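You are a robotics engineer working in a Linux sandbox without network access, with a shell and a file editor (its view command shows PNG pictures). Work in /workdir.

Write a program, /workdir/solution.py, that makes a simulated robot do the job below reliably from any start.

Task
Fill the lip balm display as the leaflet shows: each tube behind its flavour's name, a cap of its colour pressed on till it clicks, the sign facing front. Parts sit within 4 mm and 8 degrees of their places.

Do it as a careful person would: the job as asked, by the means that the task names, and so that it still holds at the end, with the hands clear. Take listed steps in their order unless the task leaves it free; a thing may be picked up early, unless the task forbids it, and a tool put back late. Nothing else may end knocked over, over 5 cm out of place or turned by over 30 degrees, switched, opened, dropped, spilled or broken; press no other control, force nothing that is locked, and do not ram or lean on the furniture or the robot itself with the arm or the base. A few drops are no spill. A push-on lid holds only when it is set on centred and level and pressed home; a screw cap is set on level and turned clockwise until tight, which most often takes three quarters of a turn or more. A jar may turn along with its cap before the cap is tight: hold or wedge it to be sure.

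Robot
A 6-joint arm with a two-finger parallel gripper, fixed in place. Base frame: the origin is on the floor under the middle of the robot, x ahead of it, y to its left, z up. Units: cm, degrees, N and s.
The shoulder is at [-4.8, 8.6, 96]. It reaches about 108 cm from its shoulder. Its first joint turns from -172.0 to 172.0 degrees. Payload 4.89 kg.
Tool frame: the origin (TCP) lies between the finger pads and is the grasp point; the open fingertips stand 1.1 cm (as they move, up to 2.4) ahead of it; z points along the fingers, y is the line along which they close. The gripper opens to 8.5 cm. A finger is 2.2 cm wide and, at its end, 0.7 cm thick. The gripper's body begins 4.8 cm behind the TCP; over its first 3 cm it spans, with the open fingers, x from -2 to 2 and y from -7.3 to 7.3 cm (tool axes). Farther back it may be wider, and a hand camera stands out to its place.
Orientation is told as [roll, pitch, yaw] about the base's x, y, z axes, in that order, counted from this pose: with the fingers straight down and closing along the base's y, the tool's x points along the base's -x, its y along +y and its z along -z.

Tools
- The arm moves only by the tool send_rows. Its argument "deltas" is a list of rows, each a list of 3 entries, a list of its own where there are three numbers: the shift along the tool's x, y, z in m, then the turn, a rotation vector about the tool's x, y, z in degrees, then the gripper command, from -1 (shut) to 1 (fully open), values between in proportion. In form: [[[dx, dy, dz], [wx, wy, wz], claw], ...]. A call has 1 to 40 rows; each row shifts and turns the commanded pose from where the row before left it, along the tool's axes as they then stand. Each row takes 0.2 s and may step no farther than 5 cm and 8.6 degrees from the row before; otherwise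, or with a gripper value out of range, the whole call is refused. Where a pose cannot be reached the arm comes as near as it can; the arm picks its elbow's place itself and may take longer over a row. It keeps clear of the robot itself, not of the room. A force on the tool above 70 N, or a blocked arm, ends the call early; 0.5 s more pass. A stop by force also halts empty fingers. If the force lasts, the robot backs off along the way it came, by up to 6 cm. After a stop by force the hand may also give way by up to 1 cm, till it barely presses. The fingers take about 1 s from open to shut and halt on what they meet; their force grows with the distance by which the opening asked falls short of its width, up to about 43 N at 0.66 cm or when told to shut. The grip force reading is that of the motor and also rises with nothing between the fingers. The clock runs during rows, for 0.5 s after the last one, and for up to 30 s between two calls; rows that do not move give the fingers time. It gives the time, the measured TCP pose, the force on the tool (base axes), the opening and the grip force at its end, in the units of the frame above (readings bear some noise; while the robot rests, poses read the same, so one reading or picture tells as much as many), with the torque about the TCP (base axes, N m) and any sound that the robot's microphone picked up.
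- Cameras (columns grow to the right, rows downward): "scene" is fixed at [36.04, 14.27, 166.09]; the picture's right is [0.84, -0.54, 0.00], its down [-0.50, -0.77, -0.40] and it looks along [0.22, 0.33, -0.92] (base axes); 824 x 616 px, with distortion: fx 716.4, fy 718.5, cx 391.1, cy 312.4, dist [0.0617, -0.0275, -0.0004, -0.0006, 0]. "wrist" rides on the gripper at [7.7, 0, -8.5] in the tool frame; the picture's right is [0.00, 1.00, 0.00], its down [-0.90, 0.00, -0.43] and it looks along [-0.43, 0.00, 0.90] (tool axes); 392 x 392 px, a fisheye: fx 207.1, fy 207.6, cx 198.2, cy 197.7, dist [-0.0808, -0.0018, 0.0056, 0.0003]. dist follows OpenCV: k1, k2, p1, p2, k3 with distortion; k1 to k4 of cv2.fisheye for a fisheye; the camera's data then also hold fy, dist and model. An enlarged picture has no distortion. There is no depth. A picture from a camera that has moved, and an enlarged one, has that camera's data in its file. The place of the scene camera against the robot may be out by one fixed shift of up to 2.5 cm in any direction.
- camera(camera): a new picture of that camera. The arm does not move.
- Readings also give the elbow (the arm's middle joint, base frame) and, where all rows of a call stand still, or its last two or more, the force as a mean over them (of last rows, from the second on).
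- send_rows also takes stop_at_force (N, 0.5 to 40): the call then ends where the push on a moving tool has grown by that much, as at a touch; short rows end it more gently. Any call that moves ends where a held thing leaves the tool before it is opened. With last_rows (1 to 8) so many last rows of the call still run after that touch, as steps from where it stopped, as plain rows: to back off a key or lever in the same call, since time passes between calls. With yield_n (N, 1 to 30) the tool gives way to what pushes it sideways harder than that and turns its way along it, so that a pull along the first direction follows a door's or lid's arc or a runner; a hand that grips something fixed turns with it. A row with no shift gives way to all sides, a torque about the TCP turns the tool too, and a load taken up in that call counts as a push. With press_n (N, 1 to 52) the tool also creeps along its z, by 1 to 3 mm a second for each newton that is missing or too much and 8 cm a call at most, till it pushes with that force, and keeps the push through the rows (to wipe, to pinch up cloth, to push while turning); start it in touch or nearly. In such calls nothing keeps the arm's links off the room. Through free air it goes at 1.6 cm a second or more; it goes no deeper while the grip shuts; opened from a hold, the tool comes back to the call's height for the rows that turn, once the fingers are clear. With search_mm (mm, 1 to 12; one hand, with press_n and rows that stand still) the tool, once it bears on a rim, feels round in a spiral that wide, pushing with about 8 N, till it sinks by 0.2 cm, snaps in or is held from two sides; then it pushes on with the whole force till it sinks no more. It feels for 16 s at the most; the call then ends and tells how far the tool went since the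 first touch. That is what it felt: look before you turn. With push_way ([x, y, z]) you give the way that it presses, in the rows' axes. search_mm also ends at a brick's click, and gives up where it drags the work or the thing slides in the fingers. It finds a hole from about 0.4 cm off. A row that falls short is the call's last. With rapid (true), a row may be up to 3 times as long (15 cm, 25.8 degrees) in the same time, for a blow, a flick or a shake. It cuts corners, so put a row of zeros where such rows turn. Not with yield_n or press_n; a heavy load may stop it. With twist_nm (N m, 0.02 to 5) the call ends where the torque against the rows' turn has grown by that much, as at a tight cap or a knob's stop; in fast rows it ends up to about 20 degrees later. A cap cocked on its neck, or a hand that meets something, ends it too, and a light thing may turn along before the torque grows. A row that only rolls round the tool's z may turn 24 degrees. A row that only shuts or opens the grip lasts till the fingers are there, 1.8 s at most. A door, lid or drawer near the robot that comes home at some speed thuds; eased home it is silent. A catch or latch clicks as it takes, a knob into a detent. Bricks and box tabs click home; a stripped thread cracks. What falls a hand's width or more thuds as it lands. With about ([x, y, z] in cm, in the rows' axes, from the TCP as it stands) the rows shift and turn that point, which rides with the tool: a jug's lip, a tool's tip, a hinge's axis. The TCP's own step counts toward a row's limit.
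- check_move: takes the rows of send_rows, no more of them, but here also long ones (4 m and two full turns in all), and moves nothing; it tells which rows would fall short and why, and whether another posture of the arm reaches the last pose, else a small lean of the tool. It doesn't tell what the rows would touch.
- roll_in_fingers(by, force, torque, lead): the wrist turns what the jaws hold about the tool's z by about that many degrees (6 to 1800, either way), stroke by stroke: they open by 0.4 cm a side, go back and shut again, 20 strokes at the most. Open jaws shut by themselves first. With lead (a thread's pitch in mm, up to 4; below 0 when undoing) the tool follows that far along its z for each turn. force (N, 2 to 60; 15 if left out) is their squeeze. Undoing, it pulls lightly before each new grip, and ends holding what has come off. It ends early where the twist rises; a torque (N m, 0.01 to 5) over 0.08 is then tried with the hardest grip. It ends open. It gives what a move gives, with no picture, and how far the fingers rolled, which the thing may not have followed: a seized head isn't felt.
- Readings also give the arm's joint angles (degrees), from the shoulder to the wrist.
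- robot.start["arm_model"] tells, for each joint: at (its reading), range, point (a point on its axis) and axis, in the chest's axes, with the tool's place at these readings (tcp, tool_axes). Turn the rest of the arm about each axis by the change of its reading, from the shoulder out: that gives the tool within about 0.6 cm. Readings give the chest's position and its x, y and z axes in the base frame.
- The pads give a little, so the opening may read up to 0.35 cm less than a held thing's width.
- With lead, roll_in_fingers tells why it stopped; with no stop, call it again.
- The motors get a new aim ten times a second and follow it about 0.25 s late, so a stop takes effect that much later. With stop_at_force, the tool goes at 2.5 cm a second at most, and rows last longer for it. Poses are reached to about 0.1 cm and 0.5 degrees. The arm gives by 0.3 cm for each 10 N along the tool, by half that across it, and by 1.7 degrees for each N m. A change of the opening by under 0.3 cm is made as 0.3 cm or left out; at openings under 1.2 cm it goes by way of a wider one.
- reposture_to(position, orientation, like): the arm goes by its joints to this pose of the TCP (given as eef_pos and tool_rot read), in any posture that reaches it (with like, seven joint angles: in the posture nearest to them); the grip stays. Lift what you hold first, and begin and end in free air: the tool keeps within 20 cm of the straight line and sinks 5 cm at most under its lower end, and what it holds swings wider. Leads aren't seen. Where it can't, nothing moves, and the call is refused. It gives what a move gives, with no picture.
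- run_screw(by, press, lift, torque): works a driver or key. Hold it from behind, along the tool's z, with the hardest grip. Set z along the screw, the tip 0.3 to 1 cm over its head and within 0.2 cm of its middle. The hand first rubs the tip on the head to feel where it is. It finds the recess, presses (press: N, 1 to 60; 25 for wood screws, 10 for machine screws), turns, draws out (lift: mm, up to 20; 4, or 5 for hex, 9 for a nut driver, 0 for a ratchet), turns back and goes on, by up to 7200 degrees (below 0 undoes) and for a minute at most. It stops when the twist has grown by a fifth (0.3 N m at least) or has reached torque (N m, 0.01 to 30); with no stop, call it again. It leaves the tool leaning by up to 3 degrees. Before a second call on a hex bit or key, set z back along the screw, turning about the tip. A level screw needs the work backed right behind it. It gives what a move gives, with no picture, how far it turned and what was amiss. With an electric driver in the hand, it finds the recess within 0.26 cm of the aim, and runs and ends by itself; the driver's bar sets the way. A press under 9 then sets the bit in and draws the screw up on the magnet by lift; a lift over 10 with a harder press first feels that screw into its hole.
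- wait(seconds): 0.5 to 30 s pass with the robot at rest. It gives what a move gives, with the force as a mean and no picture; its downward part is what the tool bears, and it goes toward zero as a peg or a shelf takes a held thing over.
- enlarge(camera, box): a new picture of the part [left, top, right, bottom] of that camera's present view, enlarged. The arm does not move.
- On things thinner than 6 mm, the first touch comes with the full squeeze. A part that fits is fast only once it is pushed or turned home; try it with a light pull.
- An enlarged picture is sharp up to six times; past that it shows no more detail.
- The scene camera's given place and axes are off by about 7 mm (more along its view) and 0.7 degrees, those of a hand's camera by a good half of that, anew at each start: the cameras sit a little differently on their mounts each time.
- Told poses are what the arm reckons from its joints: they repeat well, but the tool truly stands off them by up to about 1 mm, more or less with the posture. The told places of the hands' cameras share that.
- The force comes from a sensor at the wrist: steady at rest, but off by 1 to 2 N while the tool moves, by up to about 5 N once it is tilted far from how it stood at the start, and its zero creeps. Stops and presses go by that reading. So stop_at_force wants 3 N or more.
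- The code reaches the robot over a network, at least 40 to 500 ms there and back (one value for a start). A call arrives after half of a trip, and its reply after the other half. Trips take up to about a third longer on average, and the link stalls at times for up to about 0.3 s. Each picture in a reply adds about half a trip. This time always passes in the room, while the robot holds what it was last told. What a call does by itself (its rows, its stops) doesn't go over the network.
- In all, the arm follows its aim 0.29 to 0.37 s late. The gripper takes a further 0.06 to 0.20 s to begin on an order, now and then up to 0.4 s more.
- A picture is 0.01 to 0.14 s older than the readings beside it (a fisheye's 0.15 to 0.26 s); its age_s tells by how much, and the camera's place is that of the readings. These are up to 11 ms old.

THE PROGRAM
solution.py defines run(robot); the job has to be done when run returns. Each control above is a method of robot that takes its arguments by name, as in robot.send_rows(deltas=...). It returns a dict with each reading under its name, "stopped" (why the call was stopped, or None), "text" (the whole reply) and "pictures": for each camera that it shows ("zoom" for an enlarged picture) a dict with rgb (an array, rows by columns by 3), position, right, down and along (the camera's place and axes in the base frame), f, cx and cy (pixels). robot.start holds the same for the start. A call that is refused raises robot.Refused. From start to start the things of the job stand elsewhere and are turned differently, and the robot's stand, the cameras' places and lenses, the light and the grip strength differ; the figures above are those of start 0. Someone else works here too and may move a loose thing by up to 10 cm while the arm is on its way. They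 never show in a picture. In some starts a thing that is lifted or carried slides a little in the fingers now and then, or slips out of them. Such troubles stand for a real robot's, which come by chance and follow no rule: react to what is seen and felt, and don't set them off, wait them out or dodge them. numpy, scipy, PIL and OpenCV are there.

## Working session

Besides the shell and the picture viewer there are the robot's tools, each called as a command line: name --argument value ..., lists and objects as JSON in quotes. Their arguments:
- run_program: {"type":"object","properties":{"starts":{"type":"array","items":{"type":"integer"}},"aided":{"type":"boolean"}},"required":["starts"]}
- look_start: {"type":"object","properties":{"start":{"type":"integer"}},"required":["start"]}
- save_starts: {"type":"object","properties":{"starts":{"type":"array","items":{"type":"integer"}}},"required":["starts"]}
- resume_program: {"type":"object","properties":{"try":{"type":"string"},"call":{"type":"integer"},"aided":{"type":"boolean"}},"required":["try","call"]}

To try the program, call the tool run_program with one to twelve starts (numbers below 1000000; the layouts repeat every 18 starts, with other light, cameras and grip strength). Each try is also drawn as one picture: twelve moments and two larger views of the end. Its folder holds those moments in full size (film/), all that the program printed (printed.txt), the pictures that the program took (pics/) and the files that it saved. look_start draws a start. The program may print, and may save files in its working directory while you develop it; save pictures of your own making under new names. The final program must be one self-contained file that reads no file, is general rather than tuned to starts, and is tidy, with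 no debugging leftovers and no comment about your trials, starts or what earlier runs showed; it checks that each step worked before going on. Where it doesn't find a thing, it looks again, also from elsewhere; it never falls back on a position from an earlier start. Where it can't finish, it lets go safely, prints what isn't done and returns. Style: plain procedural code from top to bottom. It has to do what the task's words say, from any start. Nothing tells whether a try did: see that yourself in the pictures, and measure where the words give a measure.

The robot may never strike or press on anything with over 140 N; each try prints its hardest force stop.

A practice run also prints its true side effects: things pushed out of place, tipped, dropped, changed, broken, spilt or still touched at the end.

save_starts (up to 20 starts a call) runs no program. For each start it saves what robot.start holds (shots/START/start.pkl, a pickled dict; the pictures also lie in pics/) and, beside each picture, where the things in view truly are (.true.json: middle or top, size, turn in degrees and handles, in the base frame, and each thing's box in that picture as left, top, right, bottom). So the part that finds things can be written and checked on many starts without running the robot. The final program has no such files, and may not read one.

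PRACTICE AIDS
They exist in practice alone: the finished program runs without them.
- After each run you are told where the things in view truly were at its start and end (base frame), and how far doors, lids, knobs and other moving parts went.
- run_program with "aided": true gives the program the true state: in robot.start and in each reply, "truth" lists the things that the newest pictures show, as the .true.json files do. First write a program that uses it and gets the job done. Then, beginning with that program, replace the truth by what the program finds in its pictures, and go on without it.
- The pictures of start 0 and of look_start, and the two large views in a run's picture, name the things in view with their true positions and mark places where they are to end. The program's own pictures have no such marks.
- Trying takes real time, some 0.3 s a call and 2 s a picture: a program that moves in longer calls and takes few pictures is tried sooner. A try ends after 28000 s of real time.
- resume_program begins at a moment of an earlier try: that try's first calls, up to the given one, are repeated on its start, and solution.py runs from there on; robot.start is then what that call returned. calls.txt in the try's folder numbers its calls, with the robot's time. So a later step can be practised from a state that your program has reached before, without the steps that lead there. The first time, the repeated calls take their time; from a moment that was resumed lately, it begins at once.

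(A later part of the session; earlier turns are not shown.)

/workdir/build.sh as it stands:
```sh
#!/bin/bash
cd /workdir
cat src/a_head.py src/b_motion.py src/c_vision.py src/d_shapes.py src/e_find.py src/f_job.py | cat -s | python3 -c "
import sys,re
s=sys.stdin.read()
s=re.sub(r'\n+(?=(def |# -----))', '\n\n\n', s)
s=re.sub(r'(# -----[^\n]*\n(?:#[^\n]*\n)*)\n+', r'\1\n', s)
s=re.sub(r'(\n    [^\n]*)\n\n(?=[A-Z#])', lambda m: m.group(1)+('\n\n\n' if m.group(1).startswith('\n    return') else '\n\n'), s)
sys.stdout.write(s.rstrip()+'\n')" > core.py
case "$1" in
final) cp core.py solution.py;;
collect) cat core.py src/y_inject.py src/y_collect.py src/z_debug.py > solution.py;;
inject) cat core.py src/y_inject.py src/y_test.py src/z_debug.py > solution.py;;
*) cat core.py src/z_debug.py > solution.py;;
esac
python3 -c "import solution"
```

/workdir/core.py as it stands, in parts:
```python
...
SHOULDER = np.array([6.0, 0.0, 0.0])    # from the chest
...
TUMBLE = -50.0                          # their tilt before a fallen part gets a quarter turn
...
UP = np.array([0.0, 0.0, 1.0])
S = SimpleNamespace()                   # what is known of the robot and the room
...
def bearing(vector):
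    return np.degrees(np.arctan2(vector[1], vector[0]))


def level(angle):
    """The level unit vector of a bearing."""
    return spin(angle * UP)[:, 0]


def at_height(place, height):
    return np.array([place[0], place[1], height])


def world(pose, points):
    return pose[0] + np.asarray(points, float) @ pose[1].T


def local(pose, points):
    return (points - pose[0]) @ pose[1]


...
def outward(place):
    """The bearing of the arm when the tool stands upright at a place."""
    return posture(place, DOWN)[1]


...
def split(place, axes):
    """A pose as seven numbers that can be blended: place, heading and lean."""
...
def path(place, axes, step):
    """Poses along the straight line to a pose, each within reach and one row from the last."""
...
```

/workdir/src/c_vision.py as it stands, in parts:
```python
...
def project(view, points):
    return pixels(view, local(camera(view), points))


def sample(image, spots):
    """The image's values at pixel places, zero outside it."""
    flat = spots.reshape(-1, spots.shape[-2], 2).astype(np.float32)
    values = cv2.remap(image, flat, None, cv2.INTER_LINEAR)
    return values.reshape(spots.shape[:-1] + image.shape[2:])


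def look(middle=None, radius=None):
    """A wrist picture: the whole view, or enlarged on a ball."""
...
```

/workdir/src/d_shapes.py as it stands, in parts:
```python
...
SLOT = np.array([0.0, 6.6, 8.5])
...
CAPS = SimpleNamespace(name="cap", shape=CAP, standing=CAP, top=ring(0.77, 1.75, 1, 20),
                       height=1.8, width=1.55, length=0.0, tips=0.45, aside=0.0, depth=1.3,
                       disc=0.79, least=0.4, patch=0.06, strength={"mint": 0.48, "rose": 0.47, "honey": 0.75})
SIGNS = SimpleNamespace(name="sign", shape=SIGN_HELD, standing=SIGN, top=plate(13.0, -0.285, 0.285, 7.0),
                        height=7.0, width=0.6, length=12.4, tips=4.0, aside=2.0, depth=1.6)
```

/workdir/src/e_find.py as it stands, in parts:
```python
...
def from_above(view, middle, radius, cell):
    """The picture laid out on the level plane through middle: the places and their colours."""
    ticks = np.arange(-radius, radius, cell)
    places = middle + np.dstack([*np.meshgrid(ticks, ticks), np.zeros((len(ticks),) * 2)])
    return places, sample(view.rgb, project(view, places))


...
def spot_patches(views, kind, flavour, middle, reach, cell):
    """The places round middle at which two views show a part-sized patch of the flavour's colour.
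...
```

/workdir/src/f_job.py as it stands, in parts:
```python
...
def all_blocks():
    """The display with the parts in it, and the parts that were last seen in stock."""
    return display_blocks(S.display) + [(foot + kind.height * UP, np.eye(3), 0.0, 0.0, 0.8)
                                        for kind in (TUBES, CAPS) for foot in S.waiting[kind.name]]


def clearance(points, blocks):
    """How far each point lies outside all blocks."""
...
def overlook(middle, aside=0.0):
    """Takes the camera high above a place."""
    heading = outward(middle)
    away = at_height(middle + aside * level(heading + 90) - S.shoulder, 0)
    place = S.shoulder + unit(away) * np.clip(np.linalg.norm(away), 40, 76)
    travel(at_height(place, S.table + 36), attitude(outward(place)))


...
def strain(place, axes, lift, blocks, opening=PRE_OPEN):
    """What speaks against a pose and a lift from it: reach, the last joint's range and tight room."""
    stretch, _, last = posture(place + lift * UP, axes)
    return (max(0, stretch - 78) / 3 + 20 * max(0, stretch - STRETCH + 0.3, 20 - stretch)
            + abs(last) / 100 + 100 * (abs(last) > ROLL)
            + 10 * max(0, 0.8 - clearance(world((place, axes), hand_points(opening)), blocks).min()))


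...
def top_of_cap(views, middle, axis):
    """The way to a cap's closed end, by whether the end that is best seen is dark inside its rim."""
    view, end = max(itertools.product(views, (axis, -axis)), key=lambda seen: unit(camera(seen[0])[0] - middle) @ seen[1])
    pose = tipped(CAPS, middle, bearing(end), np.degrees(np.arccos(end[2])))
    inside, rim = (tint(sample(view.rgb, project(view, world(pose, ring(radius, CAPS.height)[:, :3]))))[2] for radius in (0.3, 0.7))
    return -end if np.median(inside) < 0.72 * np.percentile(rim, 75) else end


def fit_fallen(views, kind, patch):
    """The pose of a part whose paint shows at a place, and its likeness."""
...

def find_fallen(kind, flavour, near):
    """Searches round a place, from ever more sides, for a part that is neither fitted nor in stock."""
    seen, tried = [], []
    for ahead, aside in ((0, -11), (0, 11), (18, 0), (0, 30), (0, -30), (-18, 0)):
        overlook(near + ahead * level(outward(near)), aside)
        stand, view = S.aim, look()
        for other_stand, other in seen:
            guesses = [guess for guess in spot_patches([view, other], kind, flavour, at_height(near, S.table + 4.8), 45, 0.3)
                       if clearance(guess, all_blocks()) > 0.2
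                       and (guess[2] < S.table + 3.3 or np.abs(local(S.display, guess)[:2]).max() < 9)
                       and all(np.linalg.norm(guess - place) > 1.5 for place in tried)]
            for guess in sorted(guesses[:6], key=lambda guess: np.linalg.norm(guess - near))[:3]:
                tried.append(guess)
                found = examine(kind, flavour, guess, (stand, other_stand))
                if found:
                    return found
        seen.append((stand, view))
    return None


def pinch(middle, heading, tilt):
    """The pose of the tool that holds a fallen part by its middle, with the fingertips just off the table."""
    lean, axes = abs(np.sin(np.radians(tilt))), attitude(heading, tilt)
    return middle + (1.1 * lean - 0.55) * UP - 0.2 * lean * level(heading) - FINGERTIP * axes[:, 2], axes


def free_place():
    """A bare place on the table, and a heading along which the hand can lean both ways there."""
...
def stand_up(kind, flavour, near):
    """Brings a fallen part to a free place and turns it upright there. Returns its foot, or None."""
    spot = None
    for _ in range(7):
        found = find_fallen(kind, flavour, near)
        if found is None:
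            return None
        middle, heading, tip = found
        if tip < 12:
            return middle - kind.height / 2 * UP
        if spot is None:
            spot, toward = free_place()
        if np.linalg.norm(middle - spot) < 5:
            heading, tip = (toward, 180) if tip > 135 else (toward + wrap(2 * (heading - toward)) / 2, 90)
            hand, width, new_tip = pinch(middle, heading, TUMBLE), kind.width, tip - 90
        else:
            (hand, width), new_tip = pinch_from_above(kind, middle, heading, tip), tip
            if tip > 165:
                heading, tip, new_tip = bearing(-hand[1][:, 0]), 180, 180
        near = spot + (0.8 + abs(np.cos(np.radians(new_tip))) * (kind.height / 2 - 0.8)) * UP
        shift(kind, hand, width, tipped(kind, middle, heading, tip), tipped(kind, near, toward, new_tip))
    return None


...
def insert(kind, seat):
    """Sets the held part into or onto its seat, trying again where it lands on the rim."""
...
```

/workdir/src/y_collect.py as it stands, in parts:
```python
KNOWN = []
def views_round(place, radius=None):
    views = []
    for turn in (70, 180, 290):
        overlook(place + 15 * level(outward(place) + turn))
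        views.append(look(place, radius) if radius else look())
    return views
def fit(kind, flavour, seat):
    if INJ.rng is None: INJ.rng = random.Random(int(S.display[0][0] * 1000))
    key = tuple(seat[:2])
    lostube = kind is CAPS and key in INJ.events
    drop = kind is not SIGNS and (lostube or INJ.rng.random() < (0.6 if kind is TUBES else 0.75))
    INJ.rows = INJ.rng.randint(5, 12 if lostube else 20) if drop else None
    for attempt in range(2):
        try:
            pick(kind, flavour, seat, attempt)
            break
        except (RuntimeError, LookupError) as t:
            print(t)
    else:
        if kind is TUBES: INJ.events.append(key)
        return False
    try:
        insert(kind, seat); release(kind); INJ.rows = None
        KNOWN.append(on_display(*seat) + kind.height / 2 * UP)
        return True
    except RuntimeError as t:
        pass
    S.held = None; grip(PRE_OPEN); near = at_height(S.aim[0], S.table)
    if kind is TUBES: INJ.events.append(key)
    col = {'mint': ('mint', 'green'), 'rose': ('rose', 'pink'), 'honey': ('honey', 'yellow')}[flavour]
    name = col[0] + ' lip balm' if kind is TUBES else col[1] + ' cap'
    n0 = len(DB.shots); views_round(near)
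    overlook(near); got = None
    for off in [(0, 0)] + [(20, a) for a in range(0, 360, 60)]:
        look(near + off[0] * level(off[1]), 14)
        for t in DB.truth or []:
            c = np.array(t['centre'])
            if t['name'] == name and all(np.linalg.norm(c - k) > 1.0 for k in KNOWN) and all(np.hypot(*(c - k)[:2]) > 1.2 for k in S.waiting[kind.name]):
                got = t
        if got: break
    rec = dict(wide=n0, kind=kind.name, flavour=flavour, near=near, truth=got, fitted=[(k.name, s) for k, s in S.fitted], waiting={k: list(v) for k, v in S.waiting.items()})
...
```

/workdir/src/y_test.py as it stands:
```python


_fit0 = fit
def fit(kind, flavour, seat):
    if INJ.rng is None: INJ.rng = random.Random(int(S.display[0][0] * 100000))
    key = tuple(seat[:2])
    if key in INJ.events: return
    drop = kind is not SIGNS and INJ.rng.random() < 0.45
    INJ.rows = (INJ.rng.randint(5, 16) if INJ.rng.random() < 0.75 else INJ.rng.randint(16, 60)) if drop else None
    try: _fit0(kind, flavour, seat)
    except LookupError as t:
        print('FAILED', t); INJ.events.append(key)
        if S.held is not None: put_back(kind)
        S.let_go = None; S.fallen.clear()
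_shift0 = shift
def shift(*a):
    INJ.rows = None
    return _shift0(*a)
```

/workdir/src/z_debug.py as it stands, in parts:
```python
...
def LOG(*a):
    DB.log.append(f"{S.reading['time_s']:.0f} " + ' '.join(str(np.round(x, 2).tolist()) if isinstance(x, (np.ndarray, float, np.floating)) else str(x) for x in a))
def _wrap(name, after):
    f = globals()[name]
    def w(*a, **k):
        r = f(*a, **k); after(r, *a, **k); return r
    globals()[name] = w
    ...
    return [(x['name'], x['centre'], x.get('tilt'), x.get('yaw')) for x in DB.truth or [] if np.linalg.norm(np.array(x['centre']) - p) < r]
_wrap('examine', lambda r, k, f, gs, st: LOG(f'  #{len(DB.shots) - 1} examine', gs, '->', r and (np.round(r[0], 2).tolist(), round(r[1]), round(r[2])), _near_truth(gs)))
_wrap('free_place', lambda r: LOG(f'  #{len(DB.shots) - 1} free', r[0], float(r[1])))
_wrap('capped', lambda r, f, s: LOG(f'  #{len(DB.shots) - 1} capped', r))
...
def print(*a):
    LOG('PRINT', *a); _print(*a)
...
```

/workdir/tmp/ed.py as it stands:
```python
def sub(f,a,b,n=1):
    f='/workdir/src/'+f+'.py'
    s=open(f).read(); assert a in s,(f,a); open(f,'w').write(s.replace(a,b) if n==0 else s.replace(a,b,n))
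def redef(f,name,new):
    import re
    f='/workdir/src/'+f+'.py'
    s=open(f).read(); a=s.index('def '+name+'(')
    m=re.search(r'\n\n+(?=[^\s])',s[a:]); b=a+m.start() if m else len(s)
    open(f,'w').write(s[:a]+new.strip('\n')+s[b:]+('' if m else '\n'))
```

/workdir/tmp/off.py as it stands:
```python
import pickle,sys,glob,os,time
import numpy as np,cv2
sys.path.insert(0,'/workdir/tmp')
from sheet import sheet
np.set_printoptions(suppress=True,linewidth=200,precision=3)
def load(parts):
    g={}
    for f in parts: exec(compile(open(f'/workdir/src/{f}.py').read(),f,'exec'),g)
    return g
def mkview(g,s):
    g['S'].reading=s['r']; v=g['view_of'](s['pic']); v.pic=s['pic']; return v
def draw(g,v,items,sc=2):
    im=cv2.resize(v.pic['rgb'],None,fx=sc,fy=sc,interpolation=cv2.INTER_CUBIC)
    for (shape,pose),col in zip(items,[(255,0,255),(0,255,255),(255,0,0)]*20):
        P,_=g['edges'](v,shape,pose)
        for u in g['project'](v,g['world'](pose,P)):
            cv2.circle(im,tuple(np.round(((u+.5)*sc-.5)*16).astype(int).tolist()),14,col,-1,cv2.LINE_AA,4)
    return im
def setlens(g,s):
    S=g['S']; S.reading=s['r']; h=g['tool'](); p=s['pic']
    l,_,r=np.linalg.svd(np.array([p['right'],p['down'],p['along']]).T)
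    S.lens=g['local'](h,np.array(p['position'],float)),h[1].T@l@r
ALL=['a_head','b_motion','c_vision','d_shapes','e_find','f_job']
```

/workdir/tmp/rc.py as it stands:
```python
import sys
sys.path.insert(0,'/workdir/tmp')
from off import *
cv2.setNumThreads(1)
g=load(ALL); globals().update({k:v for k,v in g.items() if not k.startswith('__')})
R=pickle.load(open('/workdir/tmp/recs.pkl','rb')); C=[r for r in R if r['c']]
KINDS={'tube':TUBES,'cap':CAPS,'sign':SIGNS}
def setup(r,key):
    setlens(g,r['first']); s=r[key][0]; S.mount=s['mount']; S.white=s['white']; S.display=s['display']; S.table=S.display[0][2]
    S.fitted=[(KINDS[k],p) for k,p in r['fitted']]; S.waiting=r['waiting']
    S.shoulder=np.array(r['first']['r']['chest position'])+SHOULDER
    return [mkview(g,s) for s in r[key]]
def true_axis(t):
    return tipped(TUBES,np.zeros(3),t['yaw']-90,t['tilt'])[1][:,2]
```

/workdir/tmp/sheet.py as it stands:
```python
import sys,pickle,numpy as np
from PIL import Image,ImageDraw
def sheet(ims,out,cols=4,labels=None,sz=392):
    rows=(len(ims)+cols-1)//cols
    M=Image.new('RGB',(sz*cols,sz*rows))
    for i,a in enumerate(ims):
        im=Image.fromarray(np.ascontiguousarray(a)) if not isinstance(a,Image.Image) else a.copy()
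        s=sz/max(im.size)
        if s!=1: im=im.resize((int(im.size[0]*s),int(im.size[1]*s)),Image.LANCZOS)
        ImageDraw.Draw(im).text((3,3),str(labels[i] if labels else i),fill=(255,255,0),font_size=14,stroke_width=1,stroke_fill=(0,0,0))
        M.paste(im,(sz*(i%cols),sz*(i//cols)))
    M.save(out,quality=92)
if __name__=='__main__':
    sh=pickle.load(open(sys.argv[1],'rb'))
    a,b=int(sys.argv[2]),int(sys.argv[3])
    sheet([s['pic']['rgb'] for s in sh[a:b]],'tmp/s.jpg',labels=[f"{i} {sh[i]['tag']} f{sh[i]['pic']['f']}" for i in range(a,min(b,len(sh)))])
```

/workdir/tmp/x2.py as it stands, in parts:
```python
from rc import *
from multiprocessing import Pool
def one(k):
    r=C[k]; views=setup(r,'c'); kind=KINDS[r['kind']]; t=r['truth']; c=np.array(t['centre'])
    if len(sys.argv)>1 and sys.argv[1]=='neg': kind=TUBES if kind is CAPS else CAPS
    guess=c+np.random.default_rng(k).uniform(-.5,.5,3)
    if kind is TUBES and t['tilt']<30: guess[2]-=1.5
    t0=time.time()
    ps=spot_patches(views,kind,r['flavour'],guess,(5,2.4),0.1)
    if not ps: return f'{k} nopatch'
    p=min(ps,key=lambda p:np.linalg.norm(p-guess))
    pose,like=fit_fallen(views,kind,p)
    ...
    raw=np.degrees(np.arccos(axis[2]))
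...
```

```bash
cd /workdir; python3 tmp/x2.py neg | awk '{printf "%s:%s:%s ", $1,$2,$8} END {print ""}'
cat > tmp/x3.py <<'EOF'
from rc import *
from multiprocessing import Pool
def one(k):
    r=C[k]; views=setup(r,'w'); kind=KINDS[r['kind']]; t=r['truth']; c=np.array(t['centre'])
    t0=time.time(); near=r['near']
    ps=spot_patches(views,kind,r['flavour'],at_height(near,S.table+4.2),(40,3.8),0.25)
    n0=len(ps)
    ps=[p for p in ps if clearance(p,all_blocks())>-0.3 and (p[2]<S.table+4.2 or np.abs(local(S.display,p)[:2]).max()<9)]
    hit=[i for i,p in enumerate(ps) if np.hypot(*(p-c)[:2])<1.3 and abs(p[2]-c[2])<2.8]
    return f"{k} {kind.name} {r['flavour']} t{t['tilt']} dist {np.hypot(*(near-c)[:2]):.0f} n {n0} {len(ps)} hit {hit[:2]} {[(ps[i]-c).round(1).tolist() for i in hit[:1]]} {time.time()-t0:.0f}s"
if __name__=='__main__':
    for o in Pool(2).map(one,range(len(C))): print(o)
EOF
python3 tmp/x3.py
```

```text
0:cap:0.45 1:tube:0.19 2:tube:0.17 3:cap:0.52 4:cap:0.26 5:tube:0.21 6:cap:0.52 7:cap:0.39 8:tube:0.30 9:cap:0.46 10:cap:0.42 11:tube:0.18 12:cap:0.43 13:cap:0.36 14:tube:0.27 15:tube:0.32 16:cap:0.60 17:tube:0.28 18:tube:0.29 19:cap:0.47 20:cap:0.51 21:tube:0.21 22:cap:0.41 23:tube:0.22 24:cap:0.38 25:cap:0.48 26:tube:0.12 27:tube:0.29 28:cap:0.37 29:cap:0.43 30:tube:0.21 31:cap:0.30 32:cap:0.41 33:tube:0.33 34:cap:0.35 35:cap:0.32 36:tube:0.14 37:cap:0.38 38:cap:0.24 39:cap:0.27 40:tube:0.22 
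0 tube mint t0 dist 4 n 12 4 hit [] [] 1s
1 cap mint t90 dist 18 n 5 1 hit [0] [[-0.0, -0.0, 0.2]] 1s
2 cap mint t180 dist 16 n 5 2 hit [1] [[0.0, -0.2, 0.6]] 1s
3 tube mint t0 dist 8 n 10 4 hit [3] [[0.1, 0.1, -1.6]] 1s
4 tube honey t89 dist 2 n 12 8 hit [1] [[-0.3, -0.1, 0.3]] 1s
5 cap mint t90 dist 14 n 17 16 hit [2] [[-0.0, -0.2, 0.3]] 1s
6 tube mint t0 dist 0 n 10 4 hit [] [] 1s
7 tube rose t89 dist 20 n 11 7 hit [0] [[0.1, 0.2, -0.5]] 1s
8 cap mint t90 dist 12 n 5 3 hit [0] [[-0.0, -0.0, 0.1]] 1s
9 tube mint t90 dist 1 n 10 4 hit [0] [[-0.1, -0.2, -0.1]] 1s
10 tube rose t78 dist 0 n 12 7 hit [0] [[0.2, -0.1, -0.6]] 1s
11 cap mint t0 dist 11 n 7 3 hit [2] [[-0.1, -0.3, 0.3]] 1s
12 tube mint t90 dist 2 n 15 10 hit [3] [[0.1, 0.3, 0.2]] 1s
13 tube rose t21 dist 1 n 10 7 hit [3] [[0.3, -0.3, -1.4]] 1s
14 cap mint t0 dist 0 n 12 9 hit [0] [[0.0, -0.1, 0.1]] 1s
15 cap rose t180 dist 4 n 8 8 hit [3] [[0.0, -0.0, 0.1]] 1s
16 tube mint t0 dist 13 n 13 10 hit [9] [[-0.2, -0.1, -1.7]] 1s
17 cap mint t90 dist 21 n 24 21 hit [0] [[0.1, -0.6, 0.2]] 1s
18 cap rose t90 dist 4 n 10 4 hit [0] [[-0.1, 0.1, -0.0]] 1s
19 tube mint t0 dist 0 n 8 2 hit [] [] 1s
20 tube honey t0 dist 19 n 13 7 hit [2, 3] [[0.0, 0.3, -1.7]] 1s
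21 cap mint t0 dist 10 n 5 3 hit [1] [[0.0, -0.2, 0.1]] 1s
22 tube honey t0 dist 7 n 10 7 hit [5, 6] [[-0.2, 0.5, -1.6]] 1s
23 cap rose t90 dist 6 n 15 9 hit [0] [[0.3, -0.1, -0.0]] 1s
24 tube mint t90 dist 8 n 13 9 hit [6] [[0.2, 0.1, 0.6]] 1s
25 tube honey t0 dist 7 n 11 8 hit [5] [[0.0, 0.1, -1.8]] 1s
26 cap mint t90 dist 9 n 16 12 hit [0] [[0.1, -0.2, 0.1]] 1s
27 cap mint t0 dist 4 n 6 5 hit [1] [[-0.0, -0.2, -0.1]] 1s
28 tube rose t90 dist 18 n 5 3 hit [0] [[-0.1, -0.0, -0.3]] 1s
29 tube honey t90 dist 10 n 9 6 hit [1] [[-0.1, -0.3, 0.1]] 1s
30 cap mint t0 dist 16 n 5 5 hit [1] [[-0.1, -0.1, 0.0]] 1s
31 tube rose t90 dist 4 n 9 5 hit [0] [[0.1, -0.0, -0.1]] 1s
32 tube honey t0 dist 0 n 10 9 hit [5] [[0.2, -0.1, -2.2]] 1s
33 cap rose t0 dist 0 n 7 3 hit [1] [[-0.1, -0.2, -0.0]] 1s
34 tube mint t106 dist 4 n 10 5 hit [2] [[0.0, -0.1, -0.1]] 1s
35 tube honey t0 dist 0 n 9 6 hit [5] [[0.0, -0.1, -1.9]] 1s
36 cap mint t90 dist 9 n 16 14 hit [1] [[0.1, -0.3, 0.0]] 1s
37 tube mint t90 dist 10 n 11 5 hit [4] [[-0.1, -0.4, 0.0]] 1s
38 tube rose t90 dist 10 n 6 3 hit [1] [[-0.1, -0.2, -0.5]] 1s
39 tube honey t90 dist 19 n 9 6 hit [1] [[0.1, -0.2, -0.0]] 1s
40 cap mint t90 dist 16 n 6 5 hit [1] [[-0.0, -0.3, -0.0]] 1s
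```

```bash
cd /workdir; cat > tmp/e.py <<'EOF'
import sys; sys.path.insert(0,'/workdir/tmp')
from ed import *
redef('f_job','find_fallen','''
def views_round(place, radius=None):
    """Three pictures of a place from different sides: whole, or enlarged to a radius."""
    views = []
    for turn in (70, 180, 290):
        overlook(place + 17 * level(outward(place) + turn))
        views.append(look(place, radius) if radius else look())
    return views


def astray(place):
    """Whether a place is clear of the parts in the display and in stock."""
    return clearance(place, [block for block in all_blocks() if block[4] > 0]) > 0


def examine(kind, flavour, guess):
    """Looks closely at a place. Returns the middle, heading and tip of a fallen part there, or None."""
    views = views_round(guess, 5)
    patches = [patch for patch in spot_patches(views, kind, flavour, guess, (5, 3), 0.1) if astray(patch)]
    if not patches:
        return None
    pose, like = fit_fallen(views, kind, min(patches, key=lambda patch: np.linalg.norm(patch - guess)))
    middle, axis = world(pose, kind.height / 2 * UP), pose[1][:, 2]
    if like < 0.37 or not astray(middle):
        return None
    axis = top_of_cap(views, middle, axis) if kind is CAPS else axis
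    return middle, bearing(axis), np.degrees(np.arccos(axis[2]))


def find_fallen(kind, flavour, near):
    """Searches round a place, then farther off, for a part that is neither fitted nor in stock."""
    tried = []
    for middle in [near] + [near + 22 * level(outward(near) + turn) for turn in (180, 90, 270, 0)]:
        for guess in spot_patches(views_round(middle), kind, flavour, at_height(middle, S.table + 5), (40, 4.6), 0.25)[:25]:
            low = guess[2] < S.table + 4.2 or np.abs(local(S.display, guess)[:2]).max() < 9
            if low and astray(guess) and all(np.linalg.norm(guess - place) > 2 for place in tried):
                tried.append(guess)
                found = examine(kind, flavour, guess)
                if found:
                    return found
    return None
''')
sub('f_job','''        found = find_fallen(kind, flavour, near)
''','''        found = (spot is not None and examine(kind, flavour, near)) or find_fallen(kind, flavour, near)
''')
sub('z_debug',"lambda r, k, f, gs, st:","lambda r, k, f, gs:")
sub('z_debug',"_wrap('free_place'","_wrap('fit_fallen', lambda r, v, k, p: LOG('  fallen like', float(r[1])))\n_wrap('free_place'")
EOF
python3 tmp/e.py
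cat > tmp/fp.py <<'EOF'
import sys
sys.path.insert(0,'/workdir/tmp')
from off import *
g=load(ALL); globals().update({k:v for k,v in g.items() if not k.startswith('__')})
ims=[];labs=[]
for d in sorted(glob.glob('runs/016*')):
    sh=pickle.load(open(d+'/shots.pkl','rb')); setlens(g,sh[0])
    s=[s for s in sh if 'survey' in s['tag'] and s['pic'].get('model')=='fisheye'][-1]
    S.mount=s['mount']; S.white=s['white']; S.display=s['display']; S.table=S.display[0][2]
    S.shoulder=np.array(sh[0]['r']['chest position'])+SHOULDER
    S.fitted=[(SIGNS,SLOT-1.6*UP)]; S.waiting={'tube':[],'cap':[]}
    import re
    for l in open(d+'/log.txt'):
        if '==' in l: st=l.split('== ')[1][0]
        if ' parts ' in l and st in 'tc':
            k='tube' if st=='t' else 'cap'; ps=[np.array([float(a),float(b),S.table+.45]) for a,b in re.findall(r'\((-?\d+),(-?\d+)\)',l)]
            if len(ps)>len(S.waiting[k]): S.waiting[k]=ps
    v=mkview(g,s); g['overlook']=lambda *a:None; g['look']=lambda:v
    t0=time.time(); spot,h=free_place()
    im=cv2.resize(v.pic['rgb'],None,fx=2,fy=2)
    for u in project(v,spot+np.multiply.outer(np.linspace(-18,18,19),level(h))): cv2.circle(im,tuple((u*2).astype(int).tolist()),3,(0,255,255),-1)
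    cv2.circle(im,tuple((project(v,spot)*2).astype(int).tolist()),8,(255,0,255),2)
    cv2.circle(im,tuple((project(v,spot+18*level(h))*2).astype(int).tolist()),7,(255,0,0),-1)
    ims.append(im[:600,92:692]); labs.append(d[14:]+str(local(S.display,spot).round()[:2])); print(labs[-1],round(time.time()-t0,1),[round(strain(*pinch(spot+UP,h,t),15,all_blocks()),1) for t in (-50,40)])
sheet(ims,'tmp/s.jpg',cols=4,labels=labs,sz=360)
EOF
python3 tmp/fp.py
```

```text
200[ 11. -18.] 0.9 [np.float64(0.1), np.float64(0.4)]
201[-18.  24.] 1.3 [np.float64(0.4), np.float64(0.7)]
202[29.  9.] 0.6 [np.float64(0.7), np.float64(1.7)]
203[22. 25.] 0.8 [np.float64(0.7), np.float64(1.1)]
204[21. 23.] 0.5 [np.float64(0.4), np.float64(0.7)]
205[27. 11.] 1.0 [np.float64(1.0), np.float64(0.7)]
206[27. 26.] 0.3 [np.float64(0.7), np.float64(17.5)]
207[  1. -20.] 0.7 [np.float64(0.0), np.float64(0.0)]
208[  1. -18.] 1.2 [np.float64(0.1), np.float64(0.3)]
209[25. 17.] 0.8 [np.float64(0.9), np.float64(0.7)]
210[33. 17.] 0.4 [np.float64(0.4), np.float64(0.7)]
214[24. 10.] 1.5 [np.float64(0.5), np.float64(0.3)]
```

View /workdir/tmp/s.jpg

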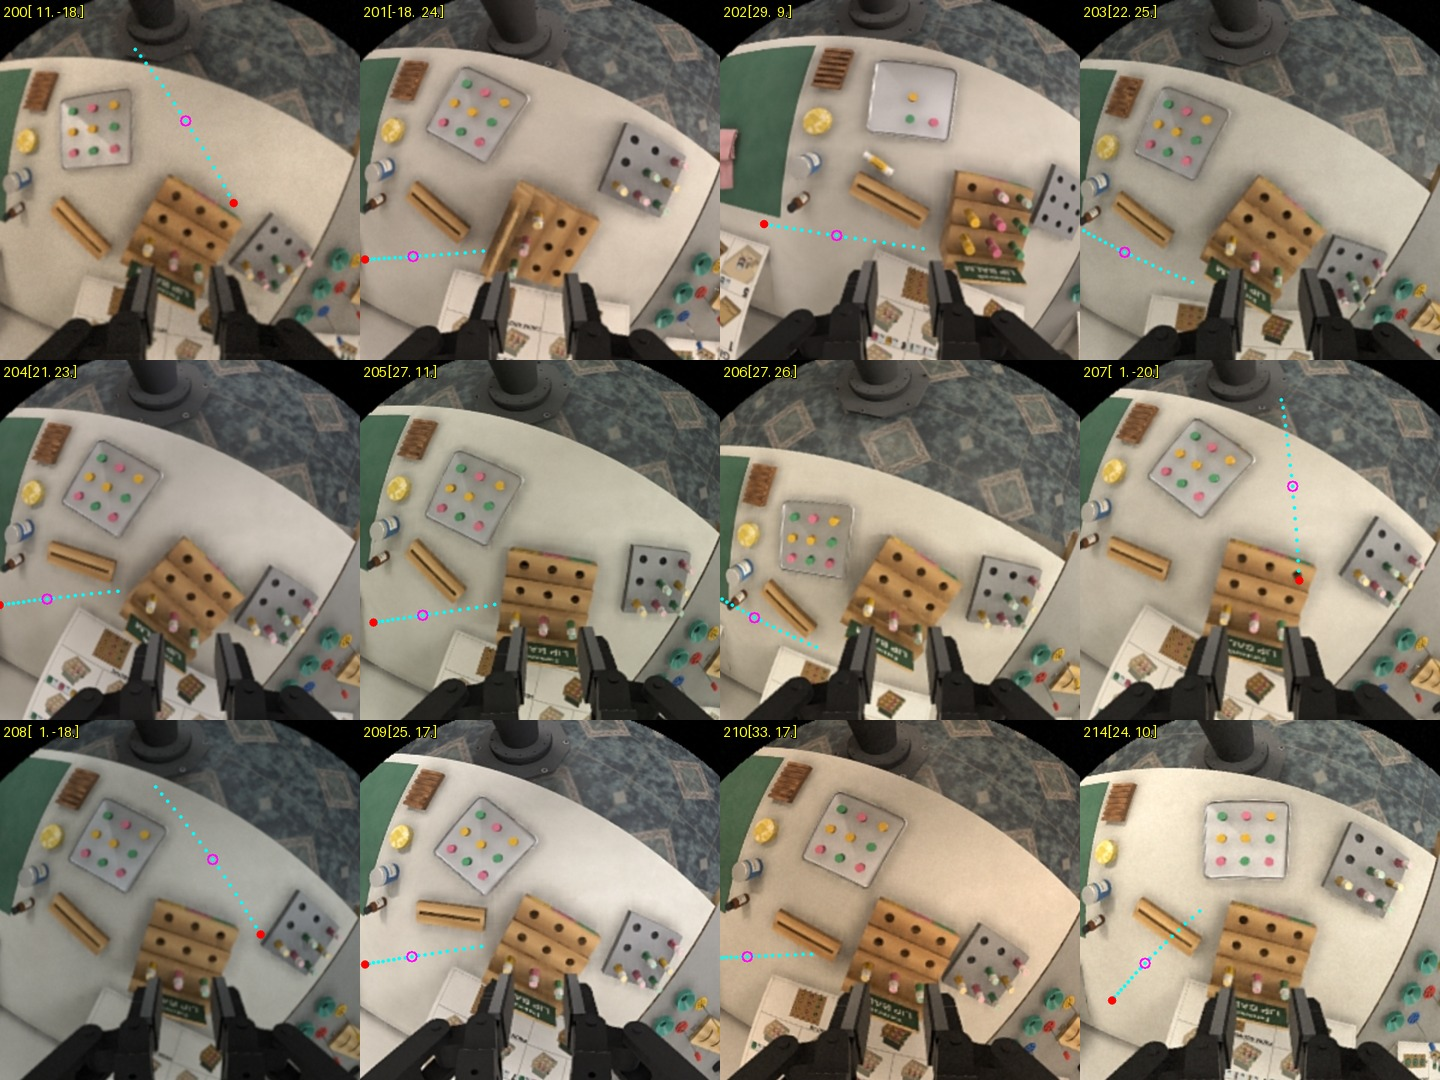

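```bash
cd /workdir; cat > tmp/e.py <<'EOF'
import sys; sys.path.insert(0,'/workdir/tmp')
from ed import *
redef('f_job','free_place','''
def free_place():
    """A bare place on the near side of the display, and a heading along which the hand can lean both ways."""
    middle = S.display[0] - 16 * level(outward(S.display[0]))
    overlook(middle)
    places, rgb = from_above(look(), middle, 36, 0.5)
    light, blocks = np.log(rgb + 8), all_blocks()
    near = (np.linalg.norm(places - middle, axis=2) < 17) & (rgb.min(2) > 20)
    smooth = ndimage.gaussian_gradient_magnitude(light.mean(2), 1) < 0.03
    bare = smooth & (np.abs(light - np.median(light[near & smooth], axis=0)).max(2) < 0.25)
    room = np.minimum(0.5 * ndimage.distance_transform_edt(np.pad(bare, 1))[1:-1, 1:-1], 7).astype(np.float32)
    roomy = (near & (room >= 0.7 * room[near].max()))[::3, ::3]
    plans = []
    for spot, own in zip(places[::3, ::3][roomy], room[::3, ::3][roomy]):
        for heading in outward(spot) + np.arange(-120, 121, 15):
            swing = spot + np.multiply.outer(np.linspace(-15, 15, 16), level(heading))
            swept = sample(room, (swing - places[0, 0])[:, :2] / 0.5).mean()
            cost = sum(strain(*pinch(spot + UP, heading, tilt), 15, blocks) for tilt in (TUMBLE, TUMBLE + 90))
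            plans.append((cost - swept - own / 2, tuple(spot), heading))
    _, spot, heading = min(plans)
    return np.array(spot), heading
''')
EOF
python3 tmp/e.py; python3 tmp/fp.py
```

```text
200[ -3. -21.] 1.3 [np.float64(0.3), np.float64(0.7)]
201[22.  5.] 0.3 [np.float64(0.0), np.float64(0.0)]
202[ -6. -20.] 0.9 [np.float64(0.5), np.float64(0.9)]
203[ -5. -18.] 0.4 [np.float64(0.5), np.float64(0.5)]
204[  0. -20.] 0.7 [np.float64(0.3), np.float64(0.7)]
205[ -9. -21.] 1.0 [np.float64(0.3), np.float64(0.7)]
206[ 12. -13.] 0.2 [np.float64(0.5), np.float64(0.9)]
207[ -3. -18.] 0.7 [np.float64(0.1), np.float64(0.2)]
208[  0. -20.] 0.8 [np.float64(0.1), np.float64(0.3)]
209[ -4. -20.] 0.7 [np.float64(0.3), np.float64(0.7)]
210[ -8. -21.] 0.7 [np.float64(0.2), np.float64(0.5)]
214[ 21. -12.] 0.1 [np.float64(0.1), np.float64(0.4)]
```

View /workdir/tmp/s.jpg

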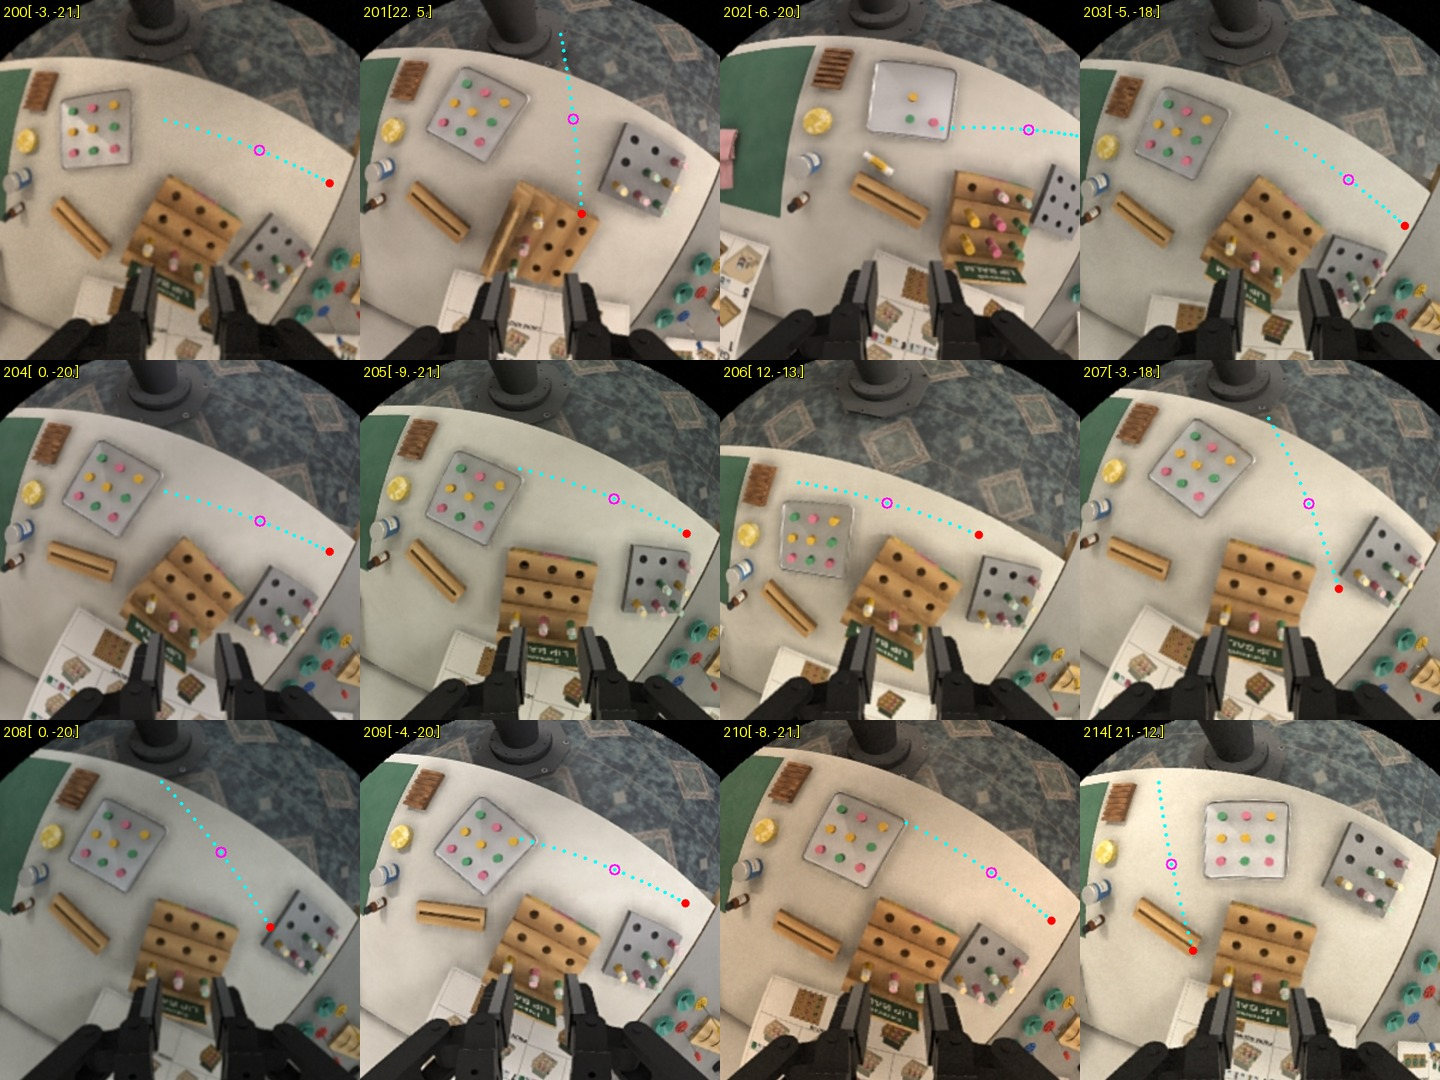

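```bash
cd /workdir; sed -i 's/INJ.rng.random() < 0.45/INJ.rng.random() < 0.3/' src/y_test.py; ./build.sh inject; rm -rf runs/015* runs/017*/pics
```

```text
(no output)
```

run_program --starts '[19,22,25,110]' --aided true

```text
start 19: the program ran to its end; ended at 2069 s after 1044 calls; force stops 0; side effects: none; picture: runs/019_start19/film.png
truly, at the start (base frame, cm): lip balm display middle [66.5, 33.8, 78.2], turned -89.0 degrees; mint lip balm middle [65.5, 53.1, 77.6], turned -89.0 degrees; mint lip balm middle [61.0, 48.4, 77.6], turned -39.0 degrees; mint lip balm middle [70.1, 57.7, 77.6], turned 11.0 degrees; rose lip balm middle [60.9, 57.6, 77.6], turned -89.0 degrees; rose lip balm middle [65.6, 48.5, 77.6], turned -39.0 degrees; rose lip balm middle [70.1, 53.1, 77.6], turned 11.0 degrees; honey lip balm middle [60.9, 53.0, 77.6], turned -89.0 degrees; honey lip balm middle [65.5, 57.7, 77.6], turned -39.0 degrees; honey lip balm middle [70.2, 48.5, 77.6], turned 11.0 degrees; display sign middle [68.1, 12.9, 78.0], turned -109.0 degrees; green cap middle [43.5, 14.9, 75.3], turned -90.0 degrees; green cap middle [47.7, 23.2, 75.3], turned -90.0 degrees; green cap middle [51.8, 19.0, 75.3], turned -90.0 degrees; pink cap middle [43.5, 19.0, 75.3], turned -90.0 degrees; pink cap middle [51.8, 23.2, 75.3], turned -90.0 degrees
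truly, at the end (base frame, cm): lip balm display middle [66.5, 33.8, 78.2], turned -89.0 degrees; mint lip balm middle [64.9, 38.7, 79.7], turned -134.0 degrees; mint lip balm middle [69.3, 38.8, 80.9], turned -71.0 degrees; mint lip balm middle [60.5, 38.7, 78.5], turned -78.0 degrees; rose lip balm middle [65.1, 33.8, 79.7], turned -119.0 degrees; rose lip balm middle [69.4, 33.8, 80.9], turned -85.0 degrees; rose lip balm middle [60.6, 33.6, 78.5], turned -21.0 degrees; honey lip balm middle [69.6, 28.9, 80.9], turned -133.0 degrees; honey lip balm middle [60.8, 28.7, 78.5], turned -73.0 degrees; honey lip balm middle [65.1, 28.8, 79.7], turned 8.0 degrees; display sign middle [73.1, 34.0, 84.4], turned -88.0 degrees; green cap middle [69.3, 38.8, 83.6], turned -136.0 degrees; green cap middle [64.1, 44.6, 74.8], turned 124.0 degrees; green cap middle [60.5, 38.7, 81.2], turned -86.0 degrees; pink cap middle [69.4, 33.8, 83.6], turned -136.0 degrees; pink cap middle [60.6, 33.6, 81.2], turned -95.0 degrees
Trying again: stopped in row 1: the held thing left the tool.
Trying again: stopped in row 1: the held thing left the tool.
Trying again: the fingers missed a fallen cap.
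Trying again: the fingers missed a fallen cap.
Trying again: the fingers missed a fallen cap.
Trying again: the fingers missed a fallen cap.
Trying again: the fingers missed a fallen cap.
Trying again: the fingers missed a fallen cap.
Trying again: the fingers missed a fallen cap.
Trying again: the fingers missed a fallen cap.
FAILED the mint cap could not be seated
Trying again: stopped in row 1: the held thing left the tool.
Trying again: stopped in row 1: the held thing left the tool.
Trying again: stopped in row 1: the held thing left the tool.
real 933 cpu 190

start 22: the program ran to its end; ended at 3449 s after 1876 calls; force stops 0; side effects: none; picture: runs/019_start22/film.png
truly, at the start (base frame, cm): lip balm display middle [76.1, 49.5, 78.2], turned -83.0 degrees; mint lip balm middle [67.3, 67.5, 77.6], turned -92.0 degrees; mint lip balm middle [62.6, 63.1, 77.6], turned -42.0 degrees; mint lip balm middle [72.1, 72.0, 77.6], turned 8.0 degrees; rose lip balm middle [62.9, 72.3, 77.6], turned -92.0 degrees; rose lip balm middle [67.2, 62.9, 77.6], turned -42.0 degrees; rose lip balm middle [71.9, 67.4, 77.6], turned 8.0 degrees; honey lip balm middle [62.7, 67.7, 77.6], turned -92.0 degrees; honey lip balm middle [67.5, 72.1, 77.6], turned -42.0 degrees; honey lip balm middle [71.8, 62.8, 77.6], turned 8.0 degrees; display sign middle [77.9, 30.4, 78.0], turned -106.0 degrees; green cap middle [54.6, 24.9, 75.3], turned -82.0 degrees; green cap middle [57.6, 33.7, 75.3], turned -82.0 degrees; green cap middle [62.2, 30.1, 75.3], turned -82.0 degrees; pink cap middle [54.0, 29.0, 75.3], turned -82.0 degrees; pink cap middle [61.7, 34.2, 75.3], turned -82.0 degrees
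truly, at the end (base frame, cm): lip balm display middle [76.1, 49.5, 78.2], turned -83.0 degrees; mint lip balm middle [74.1, 54.3, 79.7], turned -122.0 degrees; mint lip balm middle [77.4, 59.6, 74.8], turned -60.0 degrees; mint lip balm middle [78.4, 54.7, 80.9], turned -52.0 degrees; rose lip balm middle [74.6, 49.3, 79.7], turned -136.0 degrees; rose lip balm middle [79.0, 49.8, 80.9], turned -71.0 degrees; rose lip balm middle [70.2, 48.8, 78.5], turned -24.0 degrees; honey lip balm middle [79.6, 44.9, 80.9], turned -124.0 degrees; honey lip balm middle [70.8, 43.9, 78.5], turned -84.0 degrees; honey lip balm middle [75.2, 44.4, 79.7], turned -22.0 degrees; display sign middle [82.7, 50.1, 84.4], turned -84.0 degrees; green cap middle [78.4, 54.7, 83.6], turned -128.0 degrees; green cap middle [53.8, 30.7, 75.3], turned -82.0 degrees; green cap middle [74.1, 54.3, 82.4], turned -7.0 degrees; pink cap middle [79.0, 49.8, 83.6], turned -127.0 degrees; pink cap middle [70.2, 48.8, 81.2], turned -89.0 degrees
Trying again: stopped in row 1: the held thing left the tool.
Trying again: stopped in row 4: the force on the tool changed by as much as was asked; the commanded pose now lies on the row's line, as far along as the tool got.
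Trying again: stopped in row 4: the force on the tool changed by as much as was asked; the commanded pose now lies on the row's line, as far along as the tool got.
Trying again: stopped in row 4: the force on the tool changed by as much as was asked; the commanded pose now lies on the row's line, as far along as the tool got.
Trying again: stopped in row 4: the force on the tool changed by as much as was asked; the commanded pose now lies on the row's line, as far along as the tool got.
Trying again: stopped in row 4: the force on the tool changed by as much as was asked; the commanded pose now lies on the row's line, as far along as the tool got.
Trying again: stopped in row 4: the force on the tool changed by as much as was asked; the commanded pose now lies on the row's line, as far along as the tool got.
Trying again: stopped in row 4: the force on the tool changed by as much as was asked; the commanded pose now lies on the row's line, as far along as the tool got.
Trying again: stopped in row 4: the force on the tool changed by as much as was asked; the commanded pose now lies on the row's line, as far along as the tool got.
Trying again: stopped in row 4: the force on the tool changed by as much as was asked; the commanded pose now lies on the row's line, as far along as the tool got.
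Trying again: stopped in row 4: the force on the tool changed by as much as was asked; the commanded pose now lies on the row's line, as far along as the tool got.
Trying again: stopped in row 4: the force on the tool changed by as much as was asked; the commanded pose now lies on the row's line, as far along as the tool got.
Trying again: stopped in row 4: the force on the tool changed by as much as was asked; the commanded pose now lies on the row's line, as far along as the tool got.
Trying again: the mint cap is no longer where it was.
FAILED no mint tube was found
Trying again: stopped in row 1: the held thing left the tool.
real 1891 cpu 705

start 25: the program ran to its end; ended at 2075 s after 1140 calls; force stops 0; side effects: balm mint cap on the floor; picture: runs/019_start25/film.png
truly, at the start (base frame, cm): lip balm display middle [66.2, 39.9, 78.2], turned -77.0 degrees; mint lip balm middle [54.4, 60.0, 77.6], turned -69.0 degrees; mint lip balm middle [51.8, 54.1, 77.6], turned -19.0 degrees; mint lip balm middle [57.1, 65.9, 77.6], turned 31.0 degrees; rose lip balm middle [48.5, 62.7, 77.6], turned -69.0 degrees; rose lip balm middle [56.1, 55.7, 77.6], turned -19.0 degrees; rose lip balm middle [58.7, 61.6, 77.6], turned 31.0 degrees; honey lip balm middle [50.1, 58.4, 77.6], turned -69.0 degrees; honey lip balm middle [52.8, 64.3, 77.6], turned -19.0 degrees; honey lip balm middle [60.4, 57.3, 77.6], turned 31.0 degrees; display sign middle [70.0, 17.1, 78.0], turned -115.0 degrees; green cap middle [49.0, 16.2, 75.3], turned -97.0 degrees; green cap middle [54.1, 23.9, 75.3], turned -97.0 degrees; green cap middle [57.7, 19.3, 75.3], turned -97.0 degrees; pink cap middle [49.5, 20.3, 75.3], turned -97.0 degrees; pink cap middle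 [58.2, 23.4, 75.3], turned -97.0 degrees
truly, at the end (base frame, cm): lip balm display middle [66.2, 39.9, 78.2], turned -77.0 degrees; mint lip balm middle [63.6, 44.5, 79.7], turned -87.0 degrees; mint lip balm middle [68.0, 45.4, 80.9], turned -34.0 degrees; mint lip balm middle [59.3, 43.6, 78.5], turned 16.0 degrees; rose lip balm middle [64.8, 39.6, 79.7], turned -7.0 degrees; rose lip balm middle [69.1, 40.5, 80.9], turned -35.0 degrees; rose lip balm middle [60.5, 38.6, 78.5], turned -4.0 degrees; honey lip balm middle [70.2, 35.7, 80.9], turned -86.0 degrees; honey lip balm middle [61.5, 33.7, 78.5], turned -67.0 degrees; honey lip balm middle [65.8, 34.7, 79.7], turned 16.0 degrees; display sign middle [72.7, 41.4, 84.4], turned -78.0 degrees; green cap middle [68.0, 45.4, 83.6], turned -131.0 degrees; green cap middle [63.6, 44.5, 82.4], turned -28.0 degrees; pink cap middle [69.1, 40.5, 83.6], turned -42.0 degrees; pink cap middle [60.5, 38.6, 81.2], turned -81.0 degrees; pink cap middle [64.8, 39.6, 82.4], turned -117.0 degrees
Trying again: stopped in row 1: the held thing left the tool.
Trying again: stopped in row 1: the held thing left the tool.
Trying again: stopped in row 1: the held thing left the tool.
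Trying again: the fingers missed a fallen cap.
Trying again: the fingers missed a fallen cap.
Trying again: the fingers missed a fallen cap.
Trying again: the fingers missed a fallen cap.
Trying again: the fingers missed a fallen cap.
FAILED no mint cap was found
Trying again: stopped in row 1: the held thing left the tool.
real 990 cpu 190

start 110: the program ran to its end; ended at 3047 s after 1564 calls; force stops 0; side effects: none; picture: runs/019_start110/film.png
truly, at the start (base frame, cm): lip balm display middle [70.6, 35.4, 78.2], turned -104.0 degrees; mint lip balm middle [70.1, 55.6, 77.6], turned -106.0 degrees; mint lip balm middle [64.4, 52.5, 77.6], turned -56.0 degrees; mint lip balm middle [75.8, 58.7, 77.6], turned -6.0 degrees; rose lip balm middle [67.0, 61.3, 77.6], turned -106.0 degrees; rose lip balm middle [68.8, 51.2, 77.6], turned -56.0 degrees; rose lip balm middle [74.5, 54.3, 77.6], turned -6.0 degrees; honey lip balm middle [65.7, 56.9, 77.6], turned -106.0 degrees; honey lip balm middle [71.4, 60.0, 77.6], turned -56.0 degrees; honey lip balm middle [73.2, 49.9, 77.6], turned -6.0 degrees; display sign middle [76.6, 15.1, 78.0], turned -121.0 degrees; green cap middle [53.5, 8.5, 75.3], turned -72.0 degrees; green cap middle [55.0, 17.6, 75.3], turned -72.0 degrees; green cap middle [60.2, 14.9, 75.3], turned -72.0 degrees; pink cap middle [52.3, 12.4, 75.3], turned -72.0 degrees; pink cap middle [58.9, 18.9, 75.3], turned -72.0 degrees
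truly, at the end (base frame, cm): lip balm display middle [70.6, 35.4, 78.2], turned -104.0 degrees; mint lip balm middle [70.4, 40.6, 79.7], turned -145.0 degrees; mint lip balm middle [74.7, 39.7, 80.9], turned 152.0 degrees; mint lip balm middle [66.1, 41.8, 78.5], turned -96.0 degrees; rose lip balm middle [69.2, 35.8, 79.7], turned 2.0 degrees; rose lip balm middle [73.5, 34.7, 80.9], turned -85.0 degrees; rose lip balm middle [65.0, 36.9, 78.5], turned -54.0 degrees; honey lip balm middle [72.3, 29.9, 80.9], turned -149.0 degrees; honey lip balm middle [63.7, 32.0, 78.5], turned -101.0 degrees; honey lip balm middle [67.9, 31.0, 79.7], turned -51.0 degrees; display sign middle [77.0, 33.9, 84.4], turned -104.0 degrees; green cap middle [74.7, 39.7, 83.6], turned -39.0 degrees; green cap middle [66.1, 41.8, 81.2], turned 164.0 degrees; green cap middle [70.4, 40.6, 82.4], turned -27.0 degrees; pink cap middle [73.5, 34.7, 83.6], turned -53.0 degrees; pink cap middle [69.2, 35.8, 82.4], turned -55.0 degrees
topped in row 1: the held thing left the tool.
Trying again: stopped in row 1: the held thing left the tool.
Trying again: stopped in row 2: the force on the tool changed by as much as was asked; the commanded pose now lies on the row's line, as far along as the tool got.
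Trying again: stopped in row 2: the force on the tool changed by as much as was asked; the commanded pose now lies on the row's line, as far along as the tool got.
Trying again: stopped in row 2: the force on the tool changed by as much as was asked; the commanded pose now lies on the row's line, as far along as the tool got.
Trying again: stopped in row 2: the force on the tool changed by as much as was asked; the commanded pose now lies on the row's line, as far along as the tool got.
Trying again: stopped in row 2: the force on the tool changed by as much as was asked; the commanded pose now lies on the row's line, as far along as the tool got.
Trying again: stopped in row 2: the force on the tool changed by as much as was asked; the commanded pose now lies on the row's line, as far along as the tool got.
Trying again: stopped in row 2: the force on the tool changed by as much as was asked; the commanded pose now lies on the row's line, as far along as the tool got.
Trying again: stopped in row 2: the force on the tool changed by as much as was asked; the commanded pose now lies on the row's line, as far along as the tool got.
FAILED the honey cap could not be seated
Trying again: stopped in row 1: the held thing left the tool.
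Trying again: stopped in row 1: the held thing left the tool.
Trying again: the mint cap is no longer where it was.
Trying again: stopped in row 1: the held thing left the tool.
Trying again: stopped in row 1: the held thing left the tool.
Trying again: stopped in row 3: the force on the tool changed by as much as was asked; the commanded pose now lies on the row's line, as far along as the tool got.
Trying again: stopped in row 4: the force on the tool changed by as much as was asked; the commanded pose now lies on the row's line, as far along as the tool got.
Trying again: stopped in row 3: the force on the tool changed by as much as was asked; the commanded pose now lies on the row's line, as far along as the tool got.
Trying again: stopped in row 4: the force on the tool changed by as much as was asked; the commanded pose now lies on the row's line, as far along as the tool got.
Trying again: stopped in row 1: the held thing left the tool.
real 1485 cpu 412
```

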